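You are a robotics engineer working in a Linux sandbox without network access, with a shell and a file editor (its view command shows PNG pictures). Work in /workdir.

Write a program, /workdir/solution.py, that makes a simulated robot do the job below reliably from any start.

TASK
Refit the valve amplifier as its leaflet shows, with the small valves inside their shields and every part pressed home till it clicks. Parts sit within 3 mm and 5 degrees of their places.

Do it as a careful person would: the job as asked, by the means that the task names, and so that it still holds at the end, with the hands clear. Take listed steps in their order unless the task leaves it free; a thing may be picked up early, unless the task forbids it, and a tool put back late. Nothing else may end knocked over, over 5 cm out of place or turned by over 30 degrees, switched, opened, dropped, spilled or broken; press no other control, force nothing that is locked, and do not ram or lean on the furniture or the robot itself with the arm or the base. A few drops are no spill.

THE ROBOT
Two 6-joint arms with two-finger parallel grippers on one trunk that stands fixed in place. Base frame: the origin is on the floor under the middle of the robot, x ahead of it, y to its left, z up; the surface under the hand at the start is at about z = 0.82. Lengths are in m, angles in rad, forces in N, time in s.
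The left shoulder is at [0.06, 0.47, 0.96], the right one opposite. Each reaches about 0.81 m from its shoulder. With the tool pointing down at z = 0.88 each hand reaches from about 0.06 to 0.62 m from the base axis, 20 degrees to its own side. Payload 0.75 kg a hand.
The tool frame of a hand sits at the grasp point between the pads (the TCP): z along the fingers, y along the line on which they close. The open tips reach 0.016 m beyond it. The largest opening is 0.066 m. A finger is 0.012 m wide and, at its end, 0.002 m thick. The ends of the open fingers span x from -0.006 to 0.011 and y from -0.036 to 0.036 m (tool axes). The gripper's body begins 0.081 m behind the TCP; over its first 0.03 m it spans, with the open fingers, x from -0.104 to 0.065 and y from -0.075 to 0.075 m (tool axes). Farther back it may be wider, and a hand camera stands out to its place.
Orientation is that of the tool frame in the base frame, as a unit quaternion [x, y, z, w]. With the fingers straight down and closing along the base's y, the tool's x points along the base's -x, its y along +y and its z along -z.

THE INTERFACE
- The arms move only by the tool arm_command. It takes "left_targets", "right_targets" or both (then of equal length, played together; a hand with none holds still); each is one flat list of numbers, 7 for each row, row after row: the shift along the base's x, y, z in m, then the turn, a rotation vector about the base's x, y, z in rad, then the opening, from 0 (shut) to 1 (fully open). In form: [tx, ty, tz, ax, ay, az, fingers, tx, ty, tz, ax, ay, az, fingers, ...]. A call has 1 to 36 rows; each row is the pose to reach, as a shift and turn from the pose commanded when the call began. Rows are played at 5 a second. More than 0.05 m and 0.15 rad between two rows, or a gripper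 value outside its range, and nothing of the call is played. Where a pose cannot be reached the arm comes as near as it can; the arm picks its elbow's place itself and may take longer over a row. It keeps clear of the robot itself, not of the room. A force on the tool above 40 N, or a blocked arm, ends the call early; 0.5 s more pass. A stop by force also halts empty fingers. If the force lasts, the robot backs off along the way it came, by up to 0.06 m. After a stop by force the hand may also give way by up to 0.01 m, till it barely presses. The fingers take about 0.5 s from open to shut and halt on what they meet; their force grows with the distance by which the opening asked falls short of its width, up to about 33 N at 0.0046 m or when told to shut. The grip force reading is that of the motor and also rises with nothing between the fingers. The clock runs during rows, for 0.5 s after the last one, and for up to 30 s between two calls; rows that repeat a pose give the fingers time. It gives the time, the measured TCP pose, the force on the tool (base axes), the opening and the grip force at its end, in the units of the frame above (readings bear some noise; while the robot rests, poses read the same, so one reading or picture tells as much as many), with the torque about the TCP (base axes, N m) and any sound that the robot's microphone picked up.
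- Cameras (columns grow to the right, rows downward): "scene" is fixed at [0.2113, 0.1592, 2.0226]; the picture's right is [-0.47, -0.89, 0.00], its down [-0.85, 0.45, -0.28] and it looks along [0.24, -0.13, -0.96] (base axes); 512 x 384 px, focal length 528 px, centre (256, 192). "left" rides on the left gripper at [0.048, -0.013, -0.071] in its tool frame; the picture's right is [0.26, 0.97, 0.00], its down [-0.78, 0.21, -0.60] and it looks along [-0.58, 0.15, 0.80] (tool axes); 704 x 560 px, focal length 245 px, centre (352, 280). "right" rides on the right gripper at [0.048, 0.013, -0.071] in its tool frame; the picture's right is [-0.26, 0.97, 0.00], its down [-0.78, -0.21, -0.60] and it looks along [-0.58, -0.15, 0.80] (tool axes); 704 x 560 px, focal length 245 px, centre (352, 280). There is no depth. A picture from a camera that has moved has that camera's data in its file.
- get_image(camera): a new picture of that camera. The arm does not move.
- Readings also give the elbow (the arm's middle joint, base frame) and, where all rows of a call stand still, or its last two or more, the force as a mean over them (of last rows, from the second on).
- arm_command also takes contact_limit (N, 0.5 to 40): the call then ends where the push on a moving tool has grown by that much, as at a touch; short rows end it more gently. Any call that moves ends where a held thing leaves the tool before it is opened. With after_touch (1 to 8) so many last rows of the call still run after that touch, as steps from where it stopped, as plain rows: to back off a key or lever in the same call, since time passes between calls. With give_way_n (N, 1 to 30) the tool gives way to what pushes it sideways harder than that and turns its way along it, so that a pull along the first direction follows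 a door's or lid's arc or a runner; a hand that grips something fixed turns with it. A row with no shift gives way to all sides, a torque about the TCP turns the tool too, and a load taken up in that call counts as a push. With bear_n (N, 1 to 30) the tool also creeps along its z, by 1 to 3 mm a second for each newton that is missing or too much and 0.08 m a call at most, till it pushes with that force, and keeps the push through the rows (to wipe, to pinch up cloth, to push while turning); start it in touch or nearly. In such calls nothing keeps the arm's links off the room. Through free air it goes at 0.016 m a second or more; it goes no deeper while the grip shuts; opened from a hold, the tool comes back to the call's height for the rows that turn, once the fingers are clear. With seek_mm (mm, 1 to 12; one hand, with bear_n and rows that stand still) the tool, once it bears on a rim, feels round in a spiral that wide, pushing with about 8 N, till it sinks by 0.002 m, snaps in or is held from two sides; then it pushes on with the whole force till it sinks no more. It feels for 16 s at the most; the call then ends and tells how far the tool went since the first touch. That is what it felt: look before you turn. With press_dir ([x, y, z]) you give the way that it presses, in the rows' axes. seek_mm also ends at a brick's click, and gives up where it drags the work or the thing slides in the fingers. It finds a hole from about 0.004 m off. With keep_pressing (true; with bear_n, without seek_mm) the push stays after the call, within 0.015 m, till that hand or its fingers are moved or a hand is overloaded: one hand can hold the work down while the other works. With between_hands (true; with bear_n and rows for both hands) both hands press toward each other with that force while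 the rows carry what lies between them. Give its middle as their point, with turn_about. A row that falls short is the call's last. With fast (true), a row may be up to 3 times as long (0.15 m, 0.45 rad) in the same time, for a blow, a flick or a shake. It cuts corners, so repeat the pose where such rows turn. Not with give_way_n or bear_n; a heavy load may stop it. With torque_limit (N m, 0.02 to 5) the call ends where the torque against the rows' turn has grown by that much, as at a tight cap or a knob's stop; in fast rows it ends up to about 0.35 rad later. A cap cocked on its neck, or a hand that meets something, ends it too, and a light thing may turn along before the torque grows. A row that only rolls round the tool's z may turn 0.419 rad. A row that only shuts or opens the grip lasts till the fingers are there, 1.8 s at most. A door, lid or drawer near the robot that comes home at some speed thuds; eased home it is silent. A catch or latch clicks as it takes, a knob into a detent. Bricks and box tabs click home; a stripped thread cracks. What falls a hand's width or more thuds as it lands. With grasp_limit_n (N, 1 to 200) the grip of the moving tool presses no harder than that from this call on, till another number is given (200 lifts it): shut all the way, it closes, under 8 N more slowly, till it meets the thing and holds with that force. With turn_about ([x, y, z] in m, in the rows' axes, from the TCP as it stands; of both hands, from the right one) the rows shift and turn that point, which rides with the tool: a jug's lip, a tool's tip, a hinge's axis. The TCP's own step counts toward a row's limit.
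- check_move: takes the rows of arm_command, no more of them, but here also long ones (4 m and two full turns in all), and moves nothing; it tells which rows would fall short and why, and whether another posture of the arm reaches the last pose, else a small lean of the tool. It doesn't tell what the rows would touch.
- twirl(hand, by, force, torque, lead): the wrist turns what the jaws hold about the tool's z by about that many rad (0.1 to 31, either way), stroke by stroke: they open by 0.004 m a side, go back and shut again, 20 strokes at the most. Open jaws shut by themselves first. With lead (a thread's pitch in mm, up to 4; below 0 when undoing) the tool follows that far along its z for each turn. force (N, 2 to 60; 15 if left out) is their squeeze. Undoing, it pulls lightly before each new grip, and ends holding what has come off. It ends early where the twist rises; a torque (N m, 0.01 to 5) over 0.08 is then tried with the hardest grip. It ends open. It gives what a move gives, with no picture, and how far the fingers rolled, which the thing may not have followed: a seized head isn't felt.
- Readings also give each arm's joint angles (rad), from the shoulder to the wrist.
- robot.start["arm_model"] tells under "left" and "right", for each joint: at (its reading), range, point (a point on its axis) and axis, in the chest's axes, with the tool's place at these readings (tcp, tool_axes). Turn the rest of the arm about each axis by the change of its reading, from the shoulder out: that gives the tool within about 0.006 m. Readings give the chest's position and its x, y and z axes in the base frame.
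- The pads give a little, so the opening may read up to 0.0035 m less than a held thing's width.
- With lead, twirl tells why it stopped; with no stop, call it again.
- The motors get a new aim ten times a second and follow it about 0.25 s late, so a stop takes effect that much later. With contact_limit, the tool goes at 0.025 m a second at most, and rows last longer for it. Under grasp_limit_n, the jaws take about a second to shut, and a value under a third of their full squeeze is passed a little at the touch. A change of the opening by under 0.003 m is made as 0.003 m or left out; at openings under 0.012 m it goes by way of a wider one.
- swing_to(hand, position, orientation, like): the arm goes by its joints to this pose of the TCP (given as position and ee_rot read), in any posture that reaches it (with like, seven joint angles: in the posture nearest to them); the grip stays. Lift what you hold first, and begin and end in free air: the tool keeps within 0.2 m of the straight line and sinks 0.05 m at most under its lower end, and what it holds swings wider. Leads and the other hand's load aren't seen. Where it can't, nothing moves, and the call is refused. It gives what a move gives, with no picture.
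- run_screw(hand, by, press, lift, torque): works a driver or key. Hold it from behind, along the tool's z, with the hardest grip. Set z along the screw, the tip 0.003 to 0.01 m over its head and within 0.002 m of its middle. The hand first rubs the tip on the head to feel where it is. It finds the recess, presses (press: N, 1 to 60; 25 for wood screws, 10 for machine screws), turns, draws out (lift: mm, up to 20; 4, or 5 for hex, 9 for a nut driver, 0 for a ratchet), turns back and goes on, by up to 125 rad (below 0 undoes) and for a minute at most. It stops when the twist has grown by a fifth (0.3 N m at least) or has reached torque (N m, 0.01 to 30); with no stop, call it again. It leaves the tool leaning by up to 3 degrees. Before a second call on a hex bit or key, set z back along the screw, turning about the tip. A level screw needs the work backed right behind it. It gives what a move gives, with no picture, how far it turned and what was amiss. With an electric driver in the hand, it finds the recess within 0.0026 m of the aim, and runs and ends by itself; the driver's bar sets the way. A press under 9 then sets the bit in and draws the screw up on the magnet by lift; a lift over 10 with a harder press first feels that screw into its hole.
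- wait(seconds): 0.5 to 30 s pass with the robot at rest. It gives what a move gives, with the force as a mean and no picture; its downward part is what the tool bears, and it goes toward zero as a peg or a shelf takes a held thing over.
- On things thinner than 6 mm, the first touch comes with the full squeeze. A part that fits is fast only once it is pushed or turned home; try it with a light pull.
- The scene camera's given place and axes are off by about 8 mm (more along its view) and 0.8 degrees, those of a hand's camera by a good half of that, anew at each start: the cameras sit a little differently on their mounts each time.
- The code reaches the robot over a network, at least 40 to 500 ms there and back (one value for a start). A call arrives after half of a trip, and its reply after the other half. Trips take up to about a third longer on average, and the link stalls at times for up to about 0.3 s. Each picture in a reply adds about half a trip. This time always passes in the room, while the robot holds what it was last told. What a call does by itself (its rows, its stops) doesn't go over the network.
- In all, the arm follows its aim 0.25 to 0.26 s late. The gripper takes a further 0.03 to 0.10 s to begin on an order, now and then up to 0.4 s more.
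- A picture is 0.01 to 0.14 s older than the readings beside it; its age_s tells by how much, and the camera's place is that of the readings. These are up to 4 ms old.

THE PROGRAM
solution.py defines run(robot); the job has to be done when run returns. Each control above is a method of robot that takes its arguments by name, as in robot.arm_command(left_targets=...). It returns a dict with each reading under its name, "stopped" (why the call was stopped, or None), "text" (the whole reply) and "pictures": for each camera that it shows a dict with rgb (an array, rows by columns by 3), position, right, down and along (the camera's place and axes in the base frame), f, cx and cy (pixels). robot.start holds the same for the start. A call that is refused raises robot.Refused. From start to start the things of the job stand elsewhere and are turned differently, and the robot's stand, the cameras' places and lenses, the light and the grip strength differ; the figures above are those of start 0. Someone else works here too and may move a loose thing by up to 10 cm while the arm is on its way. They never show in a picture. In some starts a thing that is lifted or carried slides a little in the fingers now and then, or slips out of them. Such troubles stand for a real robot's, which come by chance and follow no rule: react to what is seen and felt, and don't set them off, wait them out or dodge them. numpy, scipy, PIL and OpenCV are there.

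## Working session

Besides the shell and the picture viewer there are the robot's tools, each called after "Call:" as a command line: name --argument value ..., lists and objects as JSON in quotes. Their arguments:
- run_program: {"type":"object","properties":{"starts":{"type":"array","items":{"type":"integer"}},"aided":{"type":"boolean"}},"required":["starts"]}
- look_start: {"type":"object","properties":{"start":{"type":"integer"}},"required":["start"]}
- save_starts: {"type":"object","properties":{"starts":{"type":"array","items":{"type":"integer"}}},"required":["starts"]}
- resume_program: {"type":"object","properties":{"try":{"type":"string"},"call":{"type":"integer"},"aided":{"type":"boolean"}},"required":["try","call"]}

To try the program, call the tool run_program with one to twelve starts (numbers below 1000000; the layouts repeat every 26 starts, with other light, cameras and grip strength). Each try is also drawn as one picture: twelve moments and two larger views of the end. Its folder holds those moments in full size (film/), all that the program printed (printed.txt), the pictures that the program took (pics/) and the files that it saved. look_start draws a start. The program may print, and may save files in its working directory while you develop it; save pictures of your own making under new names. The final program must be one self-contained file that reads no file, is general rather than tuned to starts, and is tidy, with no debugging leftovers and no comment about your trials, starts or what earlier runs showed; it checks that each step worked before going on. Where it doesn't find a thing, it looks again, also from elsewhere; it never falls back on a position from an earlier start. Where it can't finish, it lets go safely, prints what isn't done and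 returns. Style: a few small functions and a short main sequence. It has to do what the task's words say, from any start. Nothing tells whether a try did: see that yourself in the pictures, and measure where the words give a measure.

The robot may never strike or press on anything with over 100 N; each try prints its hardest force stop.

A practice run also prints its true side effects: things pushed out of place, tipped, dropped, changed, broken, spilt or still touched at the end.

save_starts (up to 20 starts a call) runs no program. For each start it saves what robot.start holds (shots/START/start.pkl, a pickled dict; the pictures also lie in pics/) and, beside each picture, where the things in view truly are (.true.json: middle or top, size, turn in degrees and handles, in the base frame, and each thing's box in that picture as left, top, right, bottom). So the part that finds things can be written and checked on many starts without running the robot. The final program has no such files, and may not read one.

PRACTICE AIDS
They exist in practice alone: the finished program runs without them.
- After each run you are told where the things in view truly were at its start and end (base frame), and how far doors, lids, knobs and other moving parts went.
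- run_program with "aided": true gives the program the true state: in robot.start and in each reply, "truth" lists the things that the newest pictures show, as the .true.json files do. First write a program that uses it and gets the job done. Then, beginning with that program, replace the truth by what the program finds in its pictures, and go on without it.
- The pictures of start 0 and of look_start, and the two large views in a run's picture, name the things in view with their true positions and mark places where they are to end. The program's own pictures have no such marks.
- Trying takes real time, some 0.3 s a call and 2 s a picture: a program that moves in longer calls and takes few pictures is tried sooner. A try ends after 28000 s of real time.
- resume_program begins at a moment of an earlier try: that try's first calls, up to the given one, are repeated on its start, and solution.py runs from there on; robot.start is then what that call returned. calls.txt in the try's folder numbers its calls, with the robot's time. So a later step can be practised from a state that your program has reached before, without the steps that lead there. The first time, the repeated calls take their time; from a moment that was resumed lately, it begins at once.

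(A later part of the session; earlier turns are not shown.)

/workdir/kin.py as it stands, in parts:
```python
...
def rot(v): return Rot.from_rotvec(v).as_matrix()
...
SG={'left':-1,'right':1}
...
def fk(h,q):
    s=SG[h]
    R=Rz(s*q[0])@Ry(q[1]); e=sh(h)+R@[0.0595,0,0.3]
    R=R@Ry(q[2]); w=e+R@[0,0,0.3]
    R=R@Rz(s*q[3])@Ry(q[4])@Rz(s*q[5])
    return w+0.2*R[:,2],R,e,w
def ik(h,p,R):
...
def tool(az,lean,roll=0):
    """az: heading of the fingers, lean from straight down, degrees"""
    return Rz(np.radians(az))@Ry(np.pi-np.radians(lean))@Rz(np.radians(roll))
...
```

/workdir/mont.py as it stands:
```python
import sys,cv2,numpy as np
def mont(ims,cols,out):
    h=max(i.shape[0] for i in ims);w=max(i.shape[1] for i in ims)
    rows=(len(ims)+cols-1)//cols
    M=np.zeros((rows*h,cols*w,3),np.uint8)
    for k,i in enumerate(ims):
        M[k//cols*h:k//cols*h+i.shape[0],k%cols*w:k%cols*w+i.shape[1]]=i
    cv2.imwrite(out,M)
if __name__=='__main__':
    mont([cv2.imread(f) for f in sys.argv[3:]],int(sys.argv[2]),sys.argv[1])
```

View /workdir/v/a.png

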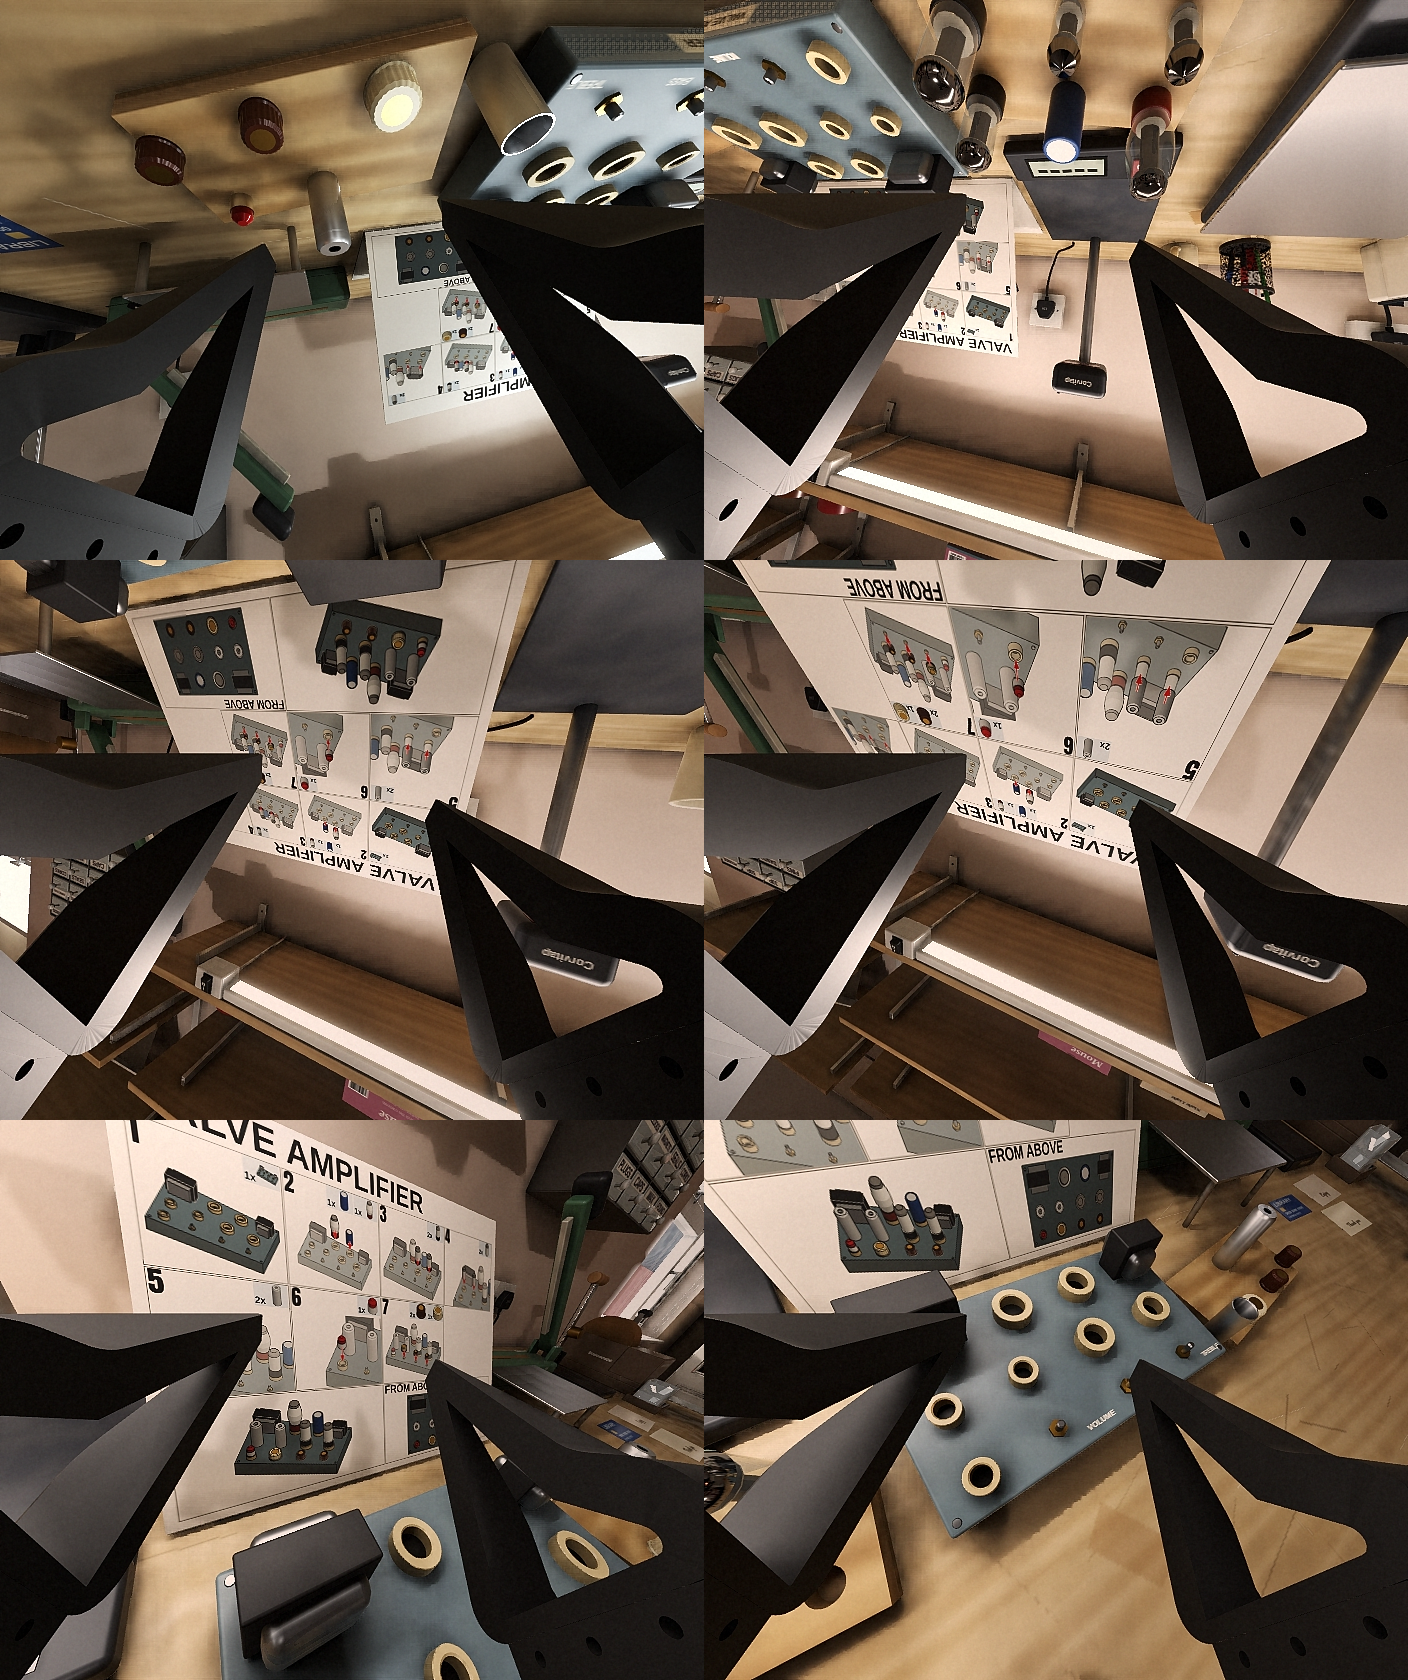

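View /workdir/runs/004_start16/film.png

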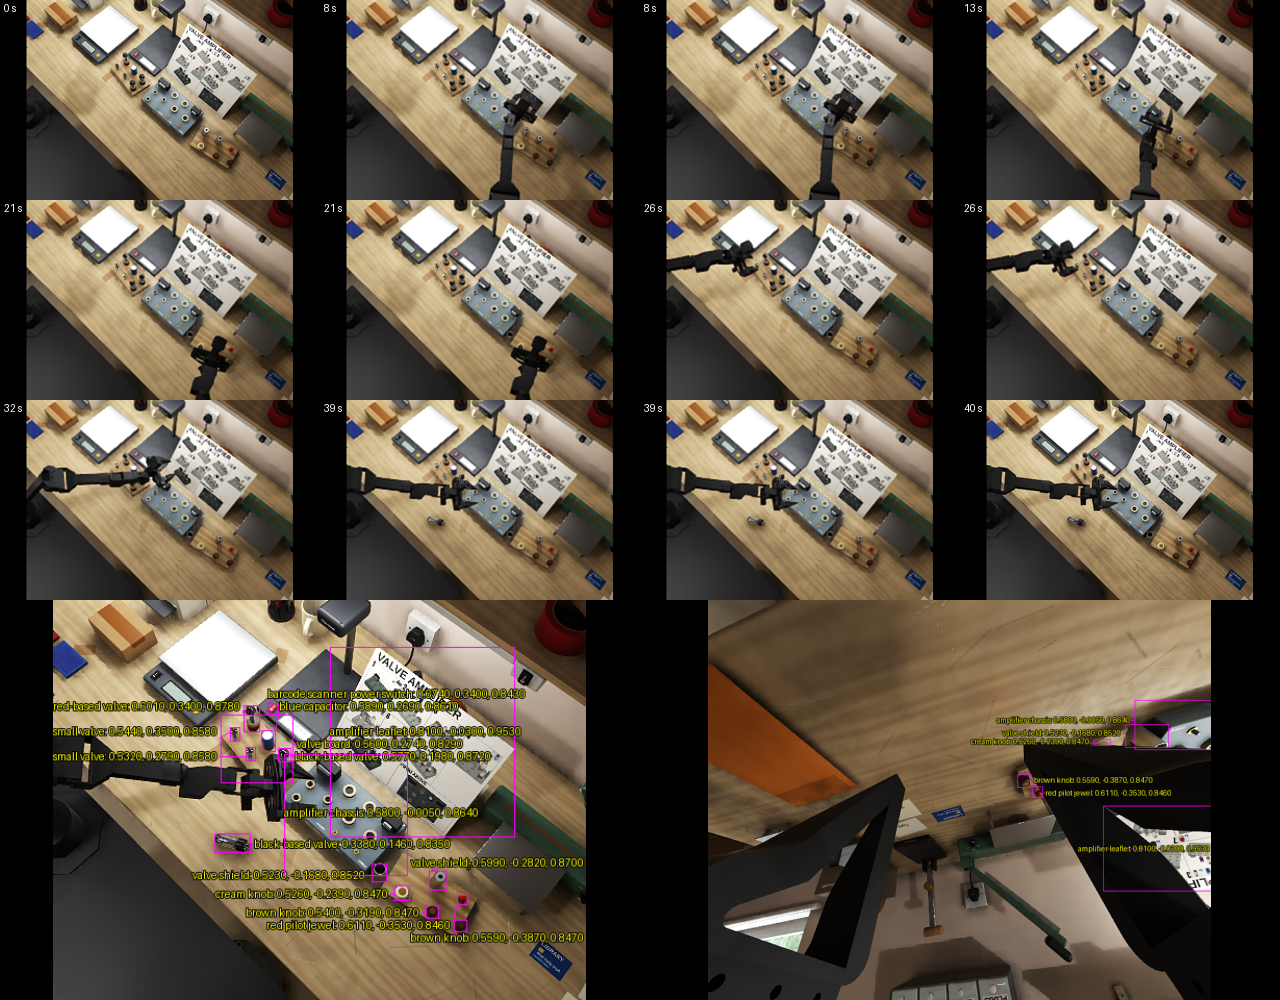

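```bash
cd /workdir; which gcc g++ cc clang; python -c "
import cv2,scipy,numpy;print(cv2.__version__,scipy.__version__,numpy.__version__, hasattr(cv2,'dnn'),hasattr(cv2,'ml'))"; ls $(python -c "import numpy,os;print(os.path.dirname(os.path.dirname(numpy.__file__)))"); lscpu | grep -E "Model name|Flags" | cut -c1-900; df -h /workdir | tail -1
cat > dev.py <<'E'
import sys,pickle,time
from kin import *
class Dev:
    def __init__(s,robot):
        s.r=robot; s.last=robot.start; s.log=[]; s.open={'left':1.,'right':1.}; s.truth=robot.start.get('truth')
    def q(s,h): return np.delete(np.array(s.last[h+'_joint angles']),2)
    def pose(s,h): return np.array(s.last[h+'_position']),Rot.from_quat(s.last[h+'_ee_rot']).as_matrix()
    def keep(s,kind,r,**k):
        d={a:b for a,b in r.items() if a!='pictures'}; d['kind']=kind; d.update(k); s.log.append(d)
        if 'clock' in r: s.last=r
        return r
    def rows(s,h,rows,**k):
        r=s.r.arm_command(**{h+'_targets':[float(x) for x in np.ravel(rows)]},**k)
        return s.keep('cmd',r,hand=h,rows=np.array(rows),opt=k)
    def path(s,h,poses,**k):
        p0,R0=s.pose(h)
        for i in range(0,len(poses),36):
            ch=poses[i:i+36]
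            r=s.rows(h,[[*(p-p0),*Rot.from_matrix(R@R0.T).as_rotvec(),s.open[h]] for p,R in ch],**k)
            p0,R0=ch[-1]
        return r
    def go(s,h,p,R,q=None):
        q0=s.q(h)
        if q is None:
            Q=ik(h,p,R)
            if not Q: print('no ik',h,p); return None
            q=min(Q,key=lambda q:np.abs(q-q0).sum()+10*(q[4]<0))
        n=2
        while 1:
            P=[fk(h,q0+(q-q0)*t)[:2] for t in np.linspace(0,1,n)]
            if all(np.linalg.norm(a[0]-b[0])<.04 and Rot.from_matrix(a[1]@b[1].T).magnitude()<.13 for a,b in zip(P,P[1:])): break
            n+=1
        return s.path(h,P[1:]+[P[-1]])
    def line(s,h,p,R=None,step=.02,**k):
        p0,R0=s.pose(h); R=R0 if R is None else R
        w=Rot.from_matrix(R@R0.T).as_rotvec(); d=np.array(p)-p0
        n=int(max(np.linalg.norm(d)/step,np.linalg.norm(w)/.1))+1
        return s.rows(h,[[*(d*t),*(w*t),s.open[h]] for t in np.arange(1,n+1)/n],**k)
    def grip(s,h,o,**k):
        s.open[h]=o
        return s.rows(h,[[0,0,0,0,0,0,o]]*3,**k)
    def pic(s,c,tag=''):
        r=s.r.get_image(camera=c); P=r['pictures'][c]
        s.keep('pic',r,cam=c,tag=tag,pic=P,state={a:b for a,b in s.last.items() if a not in('pictures','truth','text')})
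        return P
    def save(s): pickle.dump(s.log,open('log.pkl','wb'))
def things(start):
    import json
    T={}
    for c in ['scene','left','right']:
        for t in json.load(open(f'/workdir/shots/{start%26}/pics/000_{c}.true.json'))['things']:
            if 'size' in t: T[(t['name'],tuple(t['centre']))]=t
    return list(T.values())
E
cat > solution.py <<'E'
import sys; sys.path.insert(0,'/workdir')
from dev import *
def run(robot):
    D=Dev(robot); rng=np.random.default_rng(1); t0=time.time()
    try:
      for h in('right','left'):
        s=SG[h]
        D.go(h,(0.35,-s*.3,1.08),tool(s*20,15))
        n=0
        while n<16:
            p=np.array([rng.uniform(.36,.58),-s*rng.uniform(-.02,.2),rng.uniform(.96,1.06)])
            if p[1]*-s>0.08 and p[2]<1.0: continue
            d=np.array([.58,0,.86])+rng.normal(0,.025,3)-p
            az=np.degrees(np.arctan2(d[1],d[0])); lean=np.degrees(np.arctan2(np.hypot(*d[:2]),-d[2]))-rng.uniform(0,25)
            R=tool(az,lean,rng.uniform(-25,25))
            Q=[q for q in ik(h,p,R) if q[4]>.3 and q[2]>.5 and abs(q[3])<1.5 and abs(q[5])<2]
            if not Q or lean>55: continue
            D.go(h,p,R,Q[0]); D.pic(h); n+=1
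        D.go(h,(0.3,-s*.4,1.08),tool(s*20,15))
    finally:
        D.save(); print(time.time()-t0)
E
```

```text
4.12.0 1.16.1 2.3.5 True True
OpenGL
PIL
__pycache__
absl
absl_py-2.2.2.dist-info
etils
etils-1.12.0.dist-info
fsspec
fsspec-2024.12.0.dist-info
glfw
glfw-2.10.0.dist-info
importlib_resources
importlib_resources-6.4.4.dist-info
mujoco
mujoco-3.10.0.dist-info
mujoco.libs
numpy
numpy-2.3.5.dist-info
numpy.libs
pillow-12.3.0.dist-info
pillow.libs
pyopengl-3.1.10.dist-info
scipy
scipy-1.16.1.dist-info
scipy.libs
typing_extensions-4.15.0.dist-info
typing_extensions.py
zipp
zipp-3.21.0.dist-info
/dev/vda        252G  1.5G   80G   2% /which: no gcc in (/usr/local/sbin:/usr/local/bin:/usr/sbin:/usr/bin:/sbin:/bin)
which: no g++ in (/usr/local/sbin:/usr/local/bin:/usr/sbin:/usr/bin:/sbin:/bin)
which: no cc in (/usr/local/sbin:/usr/local/bin:/usr/sbin:/usr/bin:/sbin:/bin)
which: no clang in (/usr/local/sbin:/usr/local/bin:/usr/sbin:/usr/bin:/sbin:/bin)
bash: lscpu: command not found
```

Call:
run_program --starts '[16,21]'

```text
start 16: the program ran to its end; ended at 113 s after 68 calls; force stops 0; side effects: none; picture: runs/005_start16/film.png
truly, at the start (base frame, m): red-based valve middle [0.601, 0.34, 0.878], turned -100.0 degrees; blue capacitor middle [0.589, 0.269, 0.861], turned -100.0 degrees; black-based valve middle [0.577, 0.198, 0.872], turned -100.0 degrees; black-based valve middle [0.52, 0.208, 0.872], turned -100.0 degrees; small valve middle [0.544, 0.35, 0.858], turned -100.0 degrees; small valve middle [0.532, 0.279, 0.858], turned -100.0 degrees; valve shield middle [0.587, -0.212, 0.87], turned -80.0 degrees; valve shield middle [0.599, -0.282, 0.87], turned -80.0 degrees; red pilot jewel middle [0.611, -0.353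, 0.846], turned -80.0 degrees; cream knob middle [0.526, -0.239, 0.847], turned 154.0 degrees; brown knob middle [0.54, -0.319, 0.847], turned 43.0 degrees; brown knob middle [0.559, -0.387, 0.847], turned -112.0 degrees; padded envelope middle [0.35, -0.81, 0.827], turned -88.0 degrees; thank-you card middle [0.58, -0.71, 0.82], turned -90.0 degrees; postal scale power switch middle [0.524, 0.645, 0.851], turned to -10.0 degrees (shut -10.0, open 10.0); postal scale tare button middle [0.525, 0.48, 0.849], slid to -0.0 (shut 0.0, open 0.003)
truly, at the end (base frame, m): red-based valve middle [0.601, 0.34, 0.878], turned -100.0 degrees; blue capacitor middle [0.589, 0.269, 0.861], turned -100.0 degrees; black-based valve middle [0.577, 0.198, 0.872], turned -100.0 degrees; black-based valve middle [0.52, 0.208, 0.872], turned -100.0 degrees; small valve middle [0.544, 0.35, 0.858], turned -100.0 degrees; small valve middle [0.532, 0.279, 0.858], turned -100.0 degrees; valve shield middle [0.587, -0.212, 0.87], turned -80.0 degrees; valve shield middle [0.599, -0.282, 0.87], turned -80.0 degrees; red pilot jewel middle [0.611, -0.353, 0.846], turned -80.0 degrees; cream knob middle [0.526, -0.239, 0.847], turned 154.0 degrees; brown knob middle [0.54, -0.319, 0.847], turned 43.0 degrees; brown knob middle [0.559, -0.387, 0.847], turned -112.0 degrees; postal scale tare button middle [0.525, 0.48, 0.849], slid to -0.0 (shut 0.0, open 0.003); valve board middle [0.56, 0.274, 0.829], turned -100.0 degrees; knob board middle [0.571, -0.287, 0.829], turned -80.0 degrees; postal scale power switch middle [0.524, 0.645, 0.851], turned to -10.0 degrees (shut -10.0, open 10.0)
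truly, parts that move: postal scale power switch turns from -10 (shut) to 10 (open) degrees: -10 at the start, -10 to -10 on the way, -10 at the end; postal scale tare button slides from 0 (shut) to 3 (open) mm: -0 at the start, -0 to -0 on the way, -0 at the end; barcode scanner power switch turns from -10 (shut) to 10 (open) degrees: -10 at the start, -10 to -10 on the way, -10 at the end
106.75910711288452

start 21: the program ran to its end; ended at 87 s after 68 calls; force stops 0; side effects: none; picture: runs/005_start21/film.png
truly, at the start (base frame, m): red-based valve middle [0.564, 0.347, 0.878], turned -91.0 degrees; blue capacitor middle [0.562, 0.275, 0.861], turned -91.0 degrees; black-based valve middle [0.56, 0.203, 0.872], turned -91.0 degrees; black-based valve middle [0.502, 0.204, 0.872], turned -91.0 degrees; small valve middle [0.506, 0.348, 0.858], turned -91.0 degrees; small valve middle [0.504, 0.276, 0.858], turned -91.0 degrees; valve shield middle [0.657, -0.192, 0.852], turned 27.0 degrees; valve shield middle [0.644, -0.319, 0.852], turned 124.0 degrees; red pilot jewel middle [0.575, -0.405, 0.829], turned 87.0 degrees; cream knob middle [0.594, -0.233, 0.847], turned -70.0 degrees; brown knob middle [0.566, -0.319, 0.847], turned 100.0 degrees; brown knob middle [0.578, -0.357, 0.847], turned -90.0 degrees; postal scale power switch middle [0.524, 0.645, 0.851], turned to -10.0 degrees (shut -10.0, open 10.0); amplifier chassis middle [0.58, -0.005, 0.864], turned -90.0 degrees; knob board middle [0.607, -0.285, 0.829], turned -90.0 degrees; postal scale tare button middle [0.525, 0.48, 0.849], slid to -0.0 (shut 0.0, open 0.003)
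truly, at the end (base frame, m): red-based valve middle [0.564, 0.347, 0.878], turned -91.0 degrees; blue capacitor middle [0.562, 0.275, 0.861], turned -91.0 degrees; black-based valve middle [0.56, 0.203, 0.872], turned -91.0 degrees; black-based valve middle [0.502, 0.204, 0.872], turned -91.0 degrees; small valve middle [0.506, 0.348, 0.858], turned -91.0 degrees; small valve middle [0.504, 0.276, 0.858], turned -91.0 degrees; valve shield middle [0.657, -0.192, 0.852], turned 27.0 degrees; valve shield middle [0.644, -0.319, 0.852], turned 124.0 degrees; red pilot jewel middle [0.575, -0.405, 0.829], turned 87.0 degrees; cream knob middle [0.594, -0.233, 0.847], turned -70.0 degrees; brown knob middle [0.566, -0.319, 0.847], turned 100.0 degrees; brown knob middle [0.578, -0.357, 0.847], turned -90.0 degrees; postal scale tare button middle [0.525, 0.48, 0.849], slid to -0.0 (shut 0.0, open 0.003); valve board middle [0.533, 0.275, 0.829], turned -91.0 degrees; postal scale power switch middle [0.524, 0.645, 0.851], turned to -10.0 degrees (shut -10.0, open 10.0); knob board middle [0.607, -0.285, 0.829], turned -90.0 degrees
truly, parts that move: postal scale power switch turns from -10 (shut) to 10 (open) degrees: -10 at the start, -10 to -10 on the way, -10 at the end; postal scale tare button slides from 0 (shut) to 3 (open) mm: -0 at the start, -0 to -0 on the way, -0 at the end; barcode scanner power switch turns from -10 (shut) to 10 (open) degrees: -10 at the start, -10 to -10 on the way, -10 at the end
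87.98150324821472
```

```bash
ls /workdir/runs
```

```text
003_start16
004_start16
005_start16
005_start21
```

```bash
cd /workdir; ls -l --time-style=full-iso runs/005_start*/{solution.py,log.pkl,film.png,pics/000_left.png}; ls -l --time-style=full-iso runs/005_start21/pics/*.png | awk '{print $7,$9}' | sed -n 4,12p; python mont.py v/a.png 2 $(ls runs/005_start16/pics/*right.png | sed -n 2,4p) $(ls runs/005_start21/pics/*left.png | sed -n 2,4p); for b in osmesa egl; do MUJOCO_GL=$b python -c "
import mujoco
m=mujoco.MjModel.from_xml_string('<mujoco><worldbody><geom size=\"1\"/></worldbody></mujoco>');r=mujoco.Renderer(m);print('ok')" 2>&1 | tail -1; done
```

```text
-rw-r--r-- 1 agent agent  1562356 1970-01-01 00:00:00.000000000 +0000 runs/005_start16/film.png
-rw-r--r-- 1 agent agent 37953788 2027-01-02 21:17:36.019300288 +0000 runs/005_start16/log.pkl
-rw-r--r-- 1 agent agent   612204 1970-01-01 00:00:00.000000000 +0000 runs/005_start16/pics/000_left.png
-rw-r--r-- 1 agent agent      928 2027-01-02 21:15:48.263295743 +0000 runs/005_start16/solution.py
-rw-r--r-- 1 agent agent  1538237 1970-01-01 00:00:00.000000000 +0000 runs/005_start21/film.png
-rw-r--r-- 1 agent agent 37953180 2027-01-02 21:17:21.379299670 +0000 runs/005_start21/log.pkl
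-rw-r--r-- 1 agent agent   599927 1970-01-01 00:00:00.000000000 +0000 runs/005_start21/pics/000_left.png
-rw-r--r-- 1 agent agent      928 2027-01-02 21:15:52.657146136 +0000 runs/005_start21/solution.py
00:00:00.000000000 runs/005_start21/pics/003_right.png
00:00:00.000000000 runs/005_start21/pics/006_right.png
00:00:00.000000000 runs/005_start21/pics/008_right.png
00:00:00.000000000 runs/005_start21/pics/010_right.png
00:00:00.000000000 runs/005_start21/pics/013_right.png
00:00:00.000000000 runs/005_start21/pics/015_right.png
00:00:00.000000000 runs/005_start21/pics/018_right.png
00:00:00.000000000 runs/005_start21/pics/020_right.png
00:00:00.000000000 runs/005_start21/pics/022_right.png
AttributeError: 'NoneType' object has no attribute 'glGetError'
AttributeError: 'NoneType' object has no attribute 'eglQueryString'
```

View /workdir/v/a.png

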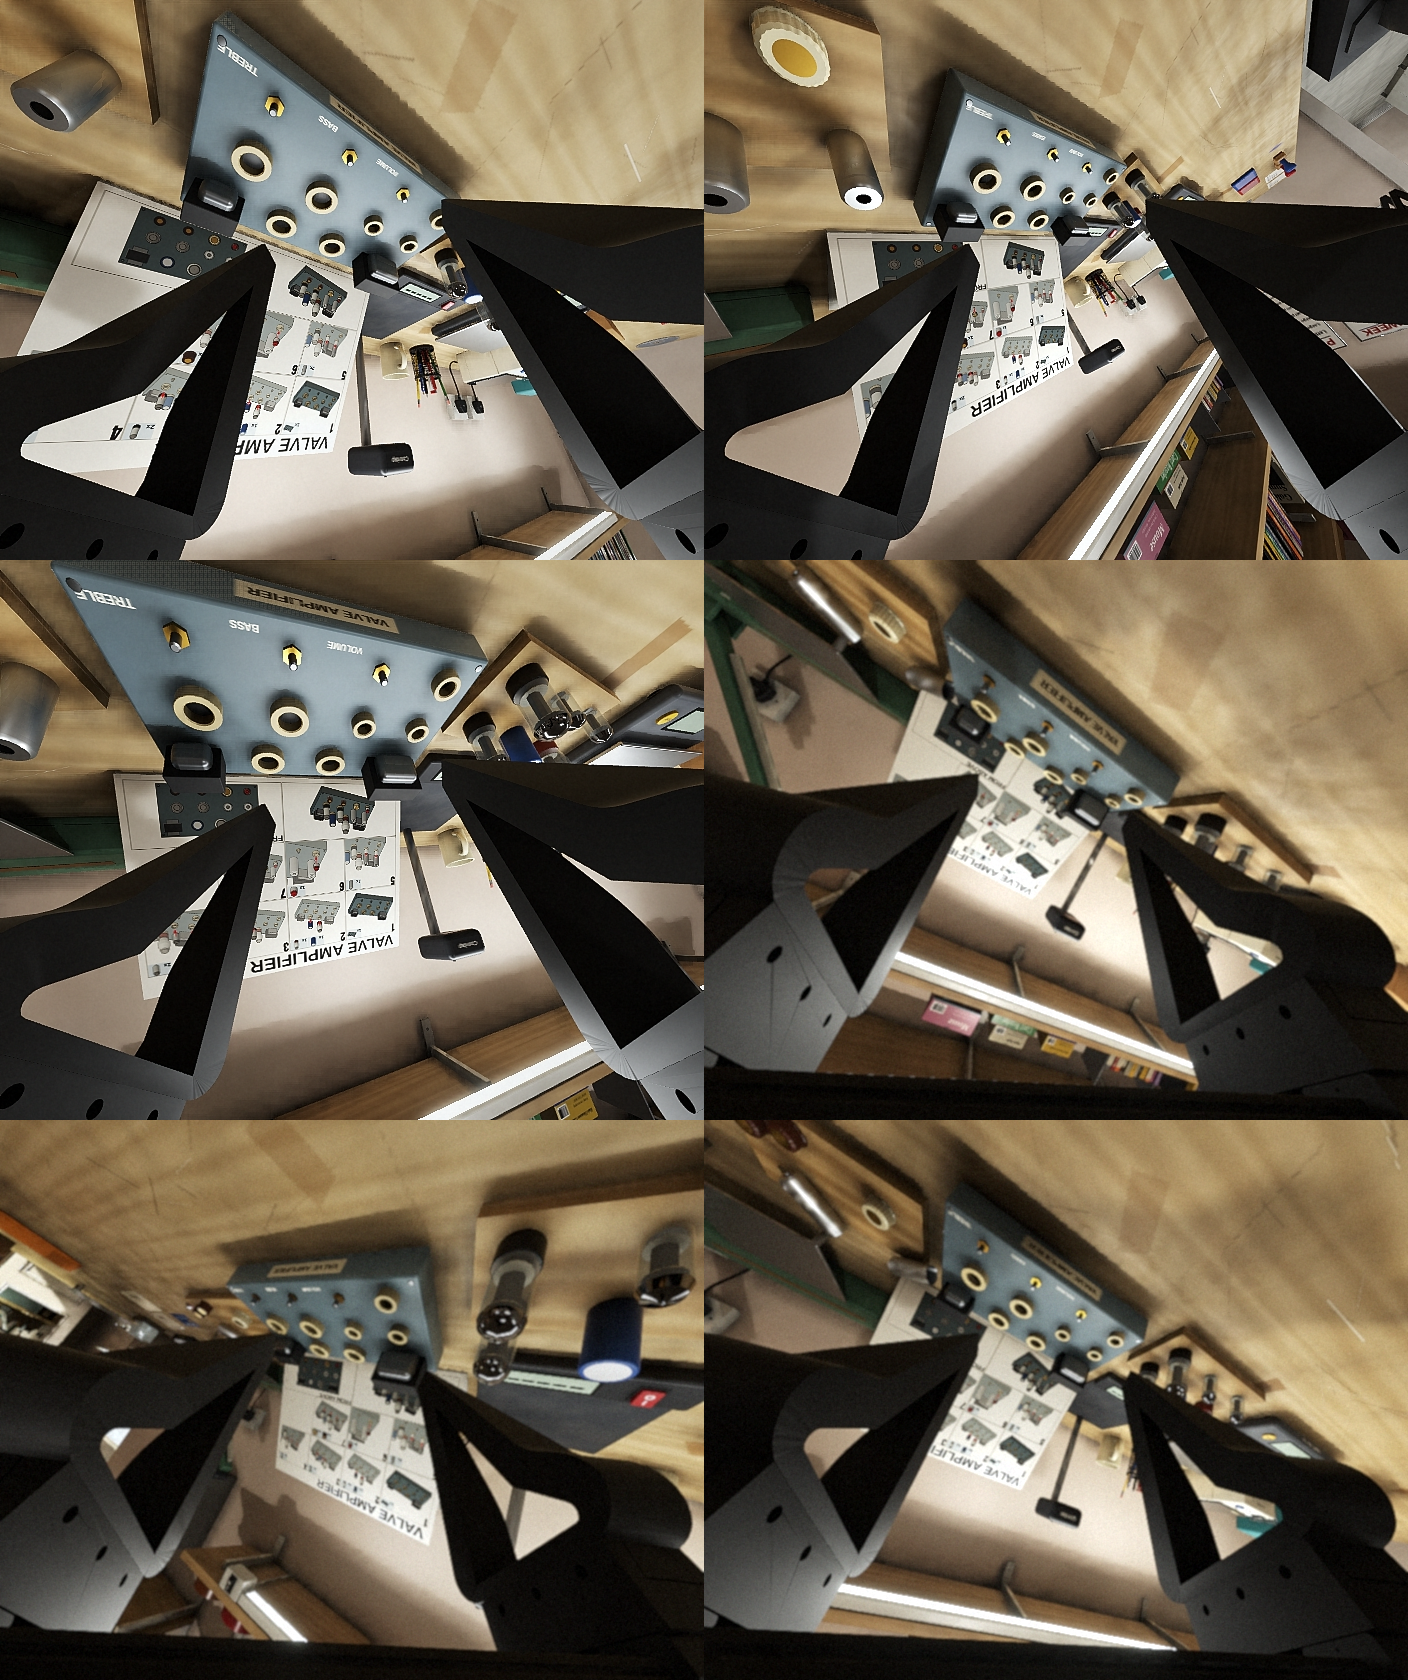

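```bash
cd /workdir; cat > t.py <<'E'
import pickle,cv2
from kin import *
from mont import mont
np.set_printoptions(precision=3,suppress=True)
ims=[]
for st in list(range(28))+[52]:
    s=pickle.load(open(f'shots/{st}/start.pkl','rb'))
    o=[]
    for h in('left','right'):
        P=s['pictures'][h]; p=np.array(s[h+'_position']);R=Rot.from_quat(s[h+'_ee_rot']).as_matrix()
        o.append(f"{P['rgb'].shape[:2]} f{P['f']:.0f} {R.T@(P['position']-p)*1000} {R.T@P['along']} p{p}")
    S=s['pictures']['scene']
    print(st,o[0],'|',o[1].split(' p')[1],s['pictures']['right']['f'],'S',S['f'],S['position'])
    ims.append(cv2.resize(s['pictures']['right']['rgb'][:,:,::-1],None,fx=.4,fy=.4,interpolation=cv2.INTER_AREA))
mont(ims[:28],6,'v/a.png')
E
python t.py
```

```text
0 (560, 704) f245 [ 47.527 -12.405 -71.159] [-0.579  0.153  0.801] p[0.329 0.716 1.083] | [ 0.332 -0.117  1.05 ] 244.8 S 527.5 [0.211 0.159 2.023]
1 (560, 704) f245 [ 47.085 -12.608 -71.256] [-0.576  0.153  0.802] p[0.321 0.724 1.065] | [ 0.326 -0.136  1.051] 244.8 S 527.5 [0.224 0.021 2.006]
2 (560, 704) f245 [ 46.949 -12.299 -71.281] [-0.579  0.152  0.801] p[0.311 0.17  1.096] | [ 0.367 -0.666  1.076] 244.8 S 527.5 [0.183 0.119 2.006]
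3 (560, 704) f245 [ 47.574 -12.576 -71.233] [-0.577  0.154  0.802] p[0.365 0.67  1.087] | [ 0.374 -0.271  1.052] 244.8 S 527.5 [ 0.19  -0.052  2.016]
4 (560, 704) f245 [ 47.089 -12.755 -71.431] [-0.575  0.153  0.804] p[0.315 0.729 1.063] | [ 0.337 -0.706  1.073] 244.8 S 421.8 [-0.045 -0.56   1.894]
5 (560, 704) f245 [ 47.184 -12.264 -71.283] [-0.578  0.152  0.802] p[0.321 0.724 1.088] | [ 0.321 -0.146  1.05 ] 244.8 S 527.5 [0.228 0.057 2.002]
6 (560, 704) f245 [ 47.051 -12.596 -71.485] [-0.576  0.154  0.803] p[0.327 0.135 1.051] | [ 0.275 -0.086  1.05 ] 244.8 S 527.5 [ 0.135 -0.269  2.172]
7 (560, 704) f245 [ 47.005 -12.742 -71.352] [-0.577  0.155  0.802] p[0.328 0.133 1.051] | [ 0.328 -0.131  1.051] 244.8 S 527.5 [ 0.154 -0.085  2.18 ]
8 (560, 704) f245 [ 47.356 -12.396 -71.055] [-0.576  0.152  0.803] p[0.316 0.729 1.071] | [ 0.336 -0.706  1.041] 244.8 S 527.5 [0.117 0.248 2.119]
9 (560, 704) f245 [ 47.109 -12.305 -71.471] [-0.577  0.151  0.803] p[0.337 0.707 1.09 ] | [ 0.331 -0.121  1.05 ] 244.8 S 527.5 [ 0.239 -0.04   2.017]
10 (560, 704) f245 [ 47.136 -12.142 -71.165] [-0.576  0.152  0.803] p[0.362 0.209 1.051] | [ 0.269 -0.105  1.109] 244.8 S 527.5 [ 0.194 -0.047  1.837]
11 (560, 704) f245 [ 46.996 -12.437 -70.848] [-0.577  0.154  0.802] p[0.314 0.729 1.042] | [ 0.338 -0.704  1.042] 244.8 S 341.7 [ 0.083 -0.808  1.76 ]
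12 (560, 704) f245 [ 47.166 -12.305 -71.561] [-0.575  0.152  0.804] p[0.332 0.711 1.043] | [ 0.321 -0.723  1.041] 244.8 S 527.5 [0.179 0.015 2.151]
13 (560, 704) f245 [ 46.93  -12.466 -71.294] [-0.574  0.153  0.804] p[0.351 0.686 1.041] | [ 0.319 -0.152  1.051] 244.8 S 527.5 [0.206 0.031 2.073]
14 (560, 704) f245 [ 47.302 -12.511 -71.108] [-0.579  0.155  0.801] p[0.356 0.68  1.041] | [ 0.291 -0.749  1.046] 244.8 S 527.5 [0.148 0.027 2.146]
15 (560, 704) f245 [ 47.239 -12.395 -71.358] [-0.576  0.153  0.803] p[0.321 0.723 1.042] | [ 0.332 -0.711  1.043] 244.8 S 527.5 [0.147 0.208 2.123]
16 (560, 704) f245 [ 46.966 -12.375 -71.49 ] [-0.576  0.152  0.804] p[0.25  0.658 1.114] | [ 0.336 -0.709  1.105] 244.8 S 527.5 [ 0.162 -0.284  2.112]
17 (560, 704) f245 [ 47.189 -12.407 -71.366] [-0.577  0.154  0.802] p[0.271 0.105 1.112] | [ 0.315 -0.16   1.096] 244.8 S 449.8 [ 0.232 -0.146  1.865]
18 (560, 704) f245 [ 47.18  -12.404 -71.058] [-0.578  0.154  0.801] p[0.326 0.72  1.101] | [ 0.329 -0.716  1.066] 244.8 S 379.1 [ 0.109 -0.921  1.64 ]
19 (560, 704) f245 [ 47.193 -12.485 -71.234] [-0.577  0.154  0.802] p[0.297 0.194 1.139] | [ 0.353 -0.685  1.039] 244.8 S 499.5 [ 0.227 -0.309  1.979]
20 (560, 704) f245 [ 47.115 -12.299 -71.253] [-0.575  0.153  0.804] p[0.321 0.723 1.045] | [ 0.277 -0.082  1.097] 244.8 S 527.5 [0.165 0.241 2.017]
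21 (560, 704) f245 [ 47.23  -12.23  -70.939] [-0.577  0.154  0.802] p[0.317 0.729 1.108] | [ 0.33  -0.125  1.05 ] 244.8 S 527.5 [ 0.208 -0.16   1.975]
22 (560, 704) f245 [ 47.097 -12.309 -70.915] [-0.576  0.154  0.803] p[0.352 0.686 1.042] | [ 0.311 -0.167  1.098] 244.8 S 527.5 [ 0.145 -1.153  1.702]
23 (560, 704) f245 [ 47.092 -12.37  -71.683] [-0.576  0.153  0.803] p[0.34  0.703 1.062] | [ 0.26  -0.128  1.08 ] 244.8 S 504.3 [ 0.146 -0.144  2.028]
24 (560, 704) f245 [ 47.156 -12.396 -71.059] [-0.578  0.153  0.802] p[0.314 0.73  1.042] | [ 0.338 -0.704  1.043] 244.8 S 527.5 [0.147 0.09  2.141]
25 (560, 704) f245 [ 47.016 -12.213 -70.718] [-0.576  0.152  0.803] p[0.359 0.677 1.038] | [ 0.288 -0.753  1.042] 244.8 S 527.5 [0.061 0.141 2.101]
26 (560, 704) f245 [ 47.141 -12.408 -71.35 ] [-0.575  0.155  0.804] p[0.328 0.715 1.042] | [ 0.261 -0.125  1.096] 244.8 S 527.5 [0.02  0.18  2.325]
27 (560, 704) f245 [ 46.924 -12.292 -71.28 ] [-0.576  0.155  0.803] p[0.313 0.165 1.111] | [ 0.267 -0.111  1.097] 244.8 S 423.6 [0.292 0.232 1.81 ]
52 (560, 704) f245 [ 47.386 -12.408 -71.354] [-0.577  0.153  0.802] p[0.328 0.715 1.043] | [ 0.33  -0.123  1.05 ] 244.8 S 527.5 [-0.191 -0.916  2.3  ]
```

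View /workdir/v/a.png

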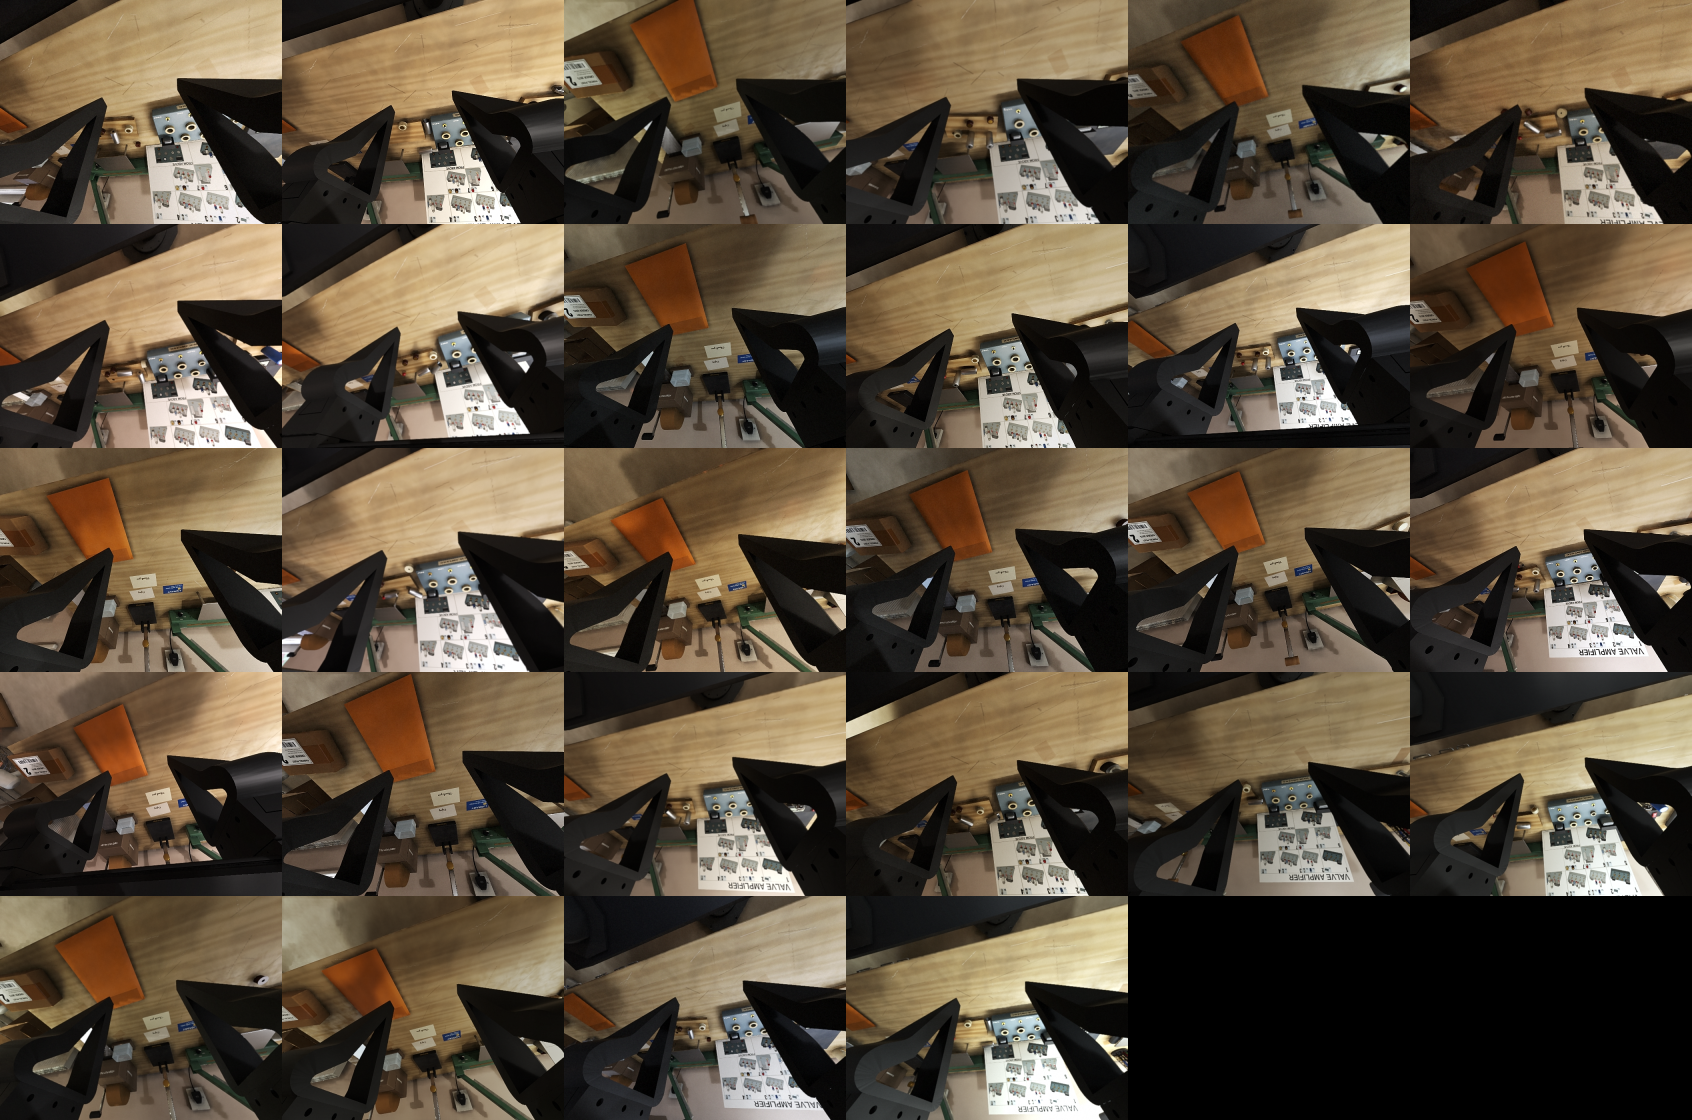

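```bash
cd /workdir; python -c "
import cv2
from mont import mont
a=cv2.imread('runs/004_start16/pics/014_right.png')[90:500,150:560]
b=cv2.imread('runs/004_start16/pics/032_left.png')[80:490,170:580]
mont([cv2.resize(x,None,fx=2,fy=2,interpolation=cv2.INTER_CUBIC) for x in (a,b)],2,'v/a.png')"
```

```text
(no output)
```

View /workdir/v/a.png

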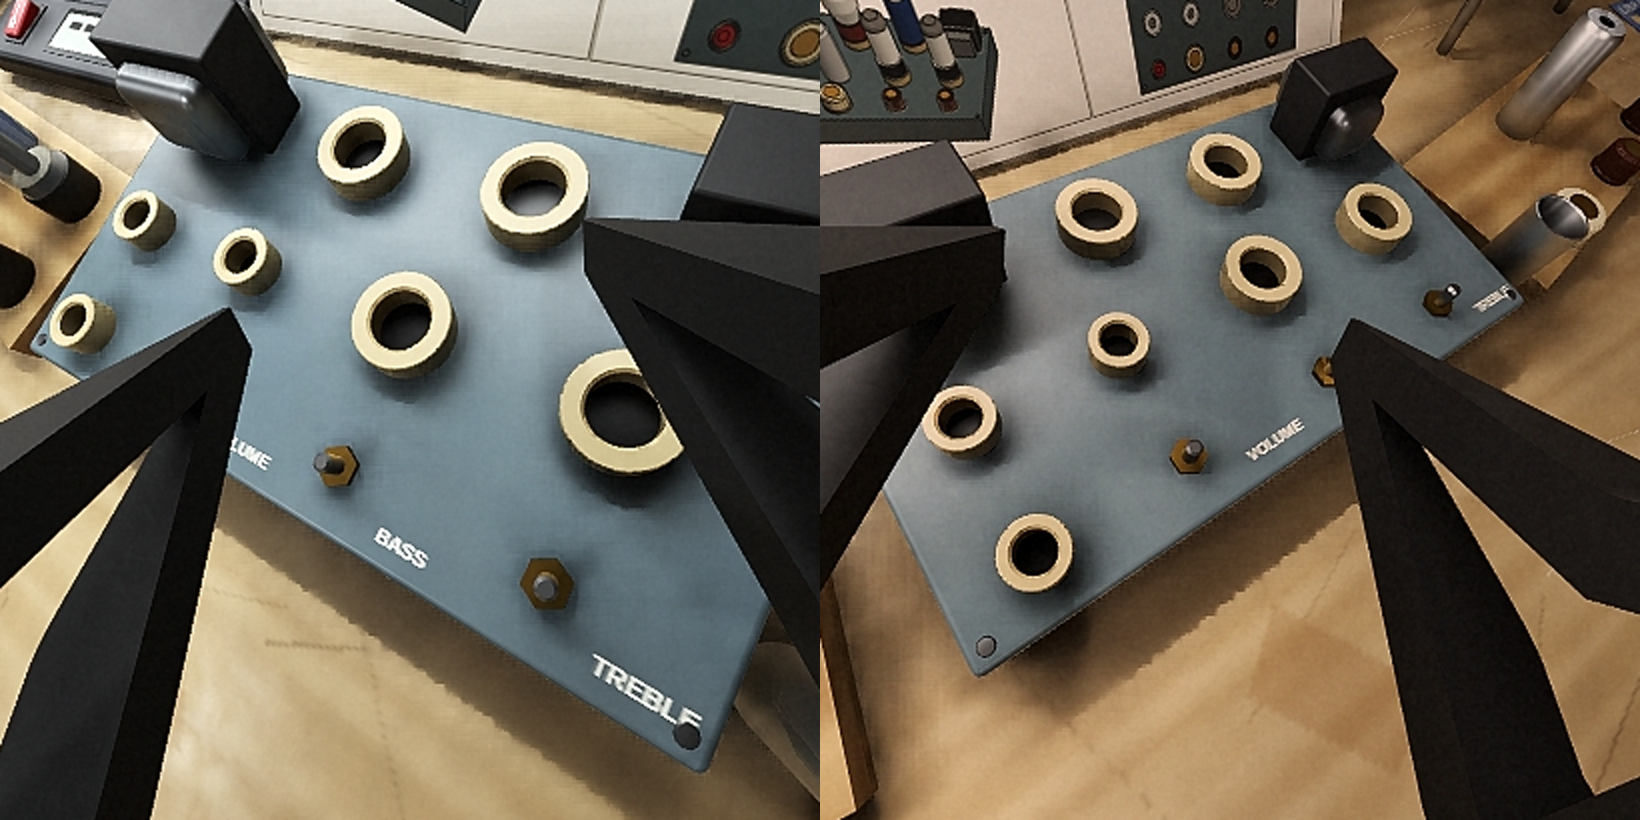

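```bash
cd /workdir; cat > t.py <<'E'
import json,numpy as np,cv2
from kin import *
from scipy.optimize import least_squares
np.set_printoptions(precision=1,suppress=True)
A=dict(red=(360,147),cap=(535,190),b1=(401,320),b2=(622,411),s1=(138,213),s2=(240,257),j=(74,320),bass=(322,463),treb=(545,588),FR=(687,736),FL=(42,339),cFR=(708,775),cFL=(26,347))
B=dict(red=(1097,211),cap=(1222,162),b1=(1261,268),b2=(1375,211),s1=(961,418),s2=(1118,340),j=(1034,552),vol=(1195,447),treb=(1454,290),FL=(986,646),FR=(1511,295),cFL=(976,680),cFR=(1524,296))
A={k:np.array(v)/2+(150,90) for k,v in A.items()};B={k:(np.array(v)-(820,0))/2+(170,80) for k,v in B.items()}
C=[json.load(open('runs/004_start16/pics/'+n+'.json')) for n in('014_right','032_left')]
names=['red','cap','b1','b2','s1','s2','j','bass','treb','vol','FR','FL']
def pts(x):
    P={n:np.array([x[2*i],x[2*i+1],x[24] if i<7 else x[25] if i<10 else .86]) for i,n in enumerate(names)}
    P['cFR']=np.array([.5,-.145,.86]);P['cFL']=np.array([.5,.135,.86]);return P
def res(x):
    P=pts(x);r=[]
    for k,(O,c) in enumerate(zip((A,B),C)):
        d=x[26+6*k:32+6*k];R=rot(d[:3])@np.array([c['right'],c['down'],c['along']]).T;p=c['position']+d[3:]
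        for n,uv in O.items():
            v=R.T@(P[n]-p); r+=list(v[:2]/v[2]*244.8+(352,280)-uv)
        r+=list(d*np.array([20]*3+[50]*3))
    r+=[(P['FR'][0]-P['FL'][0])*1e3,(P['b1'][0]-P['b2'][0])*1e3,(P['s1'][0]-P['s2'][0])*1e3]
    return np.array(r)
x=np.r_[np.tile([.58,0],12),.87,.875,np.zeros(12)]
o=least_squares(res,x);print(o.fun)
for n,p in pts(o.x).items():print(n,(p-(.58,-.005,0))*1e3)
print(o.x[26:]*1e3)
E
python t.py
```

```text
[ 0.4  0.2 -0.4 -0.2 -0.   0.2  0.2 -0.3 -0.3  0.7  0.5  0.  -0.3 -0.3
 -0.   0.  -0.1  0.3  0.1 -0.1 -0.1 -0.1 -0.1  0.   0.2 -0.6  0.   1.4
 -0.6  0.3 -0.3 -0.5 -0.3  0.3  0.6 -0.6 -0.1  0.   0.   0.5 -0.2 -0.4
 -0.3  0.2  0.2 -0.  -0.   0.  -0.5 -0.4  0.3  0.4 -0.4 -0.3 -0.1 -0.2
  0.6  0.6  0.3 -1.  -0.9 -0.6 -0.4 -0.2 -0.8  0.3  0.3]
red [ 45.7  25.6 870.1]
cap [ 46.6 -41.1 870.1]
b1 [ -8.7 -20.7 870.1]
b2 [ -9.  -90.8 870.1]
s1 [ -8.7 108.4 870.1]
s2 [ -9.1  49.2 870.1]
j [-58.8 109.  870.1]
bass [-59.5 -20.5 873.3]
treb [-59.5 -91.1 873.3]
vol [-58.1  48.7 873.3]
FR [ -74.8 -133.5  860. ]
FL [-74.  133.7 860. ]
cFR [ -80. -140.  860.]
cFL [-80. 140. 860.]
[  2.2  71.1 -28.8   7.   -5.2  -9.2  16.8 -49.4 -44.8 -11.7  -7.9  -3.8]
```

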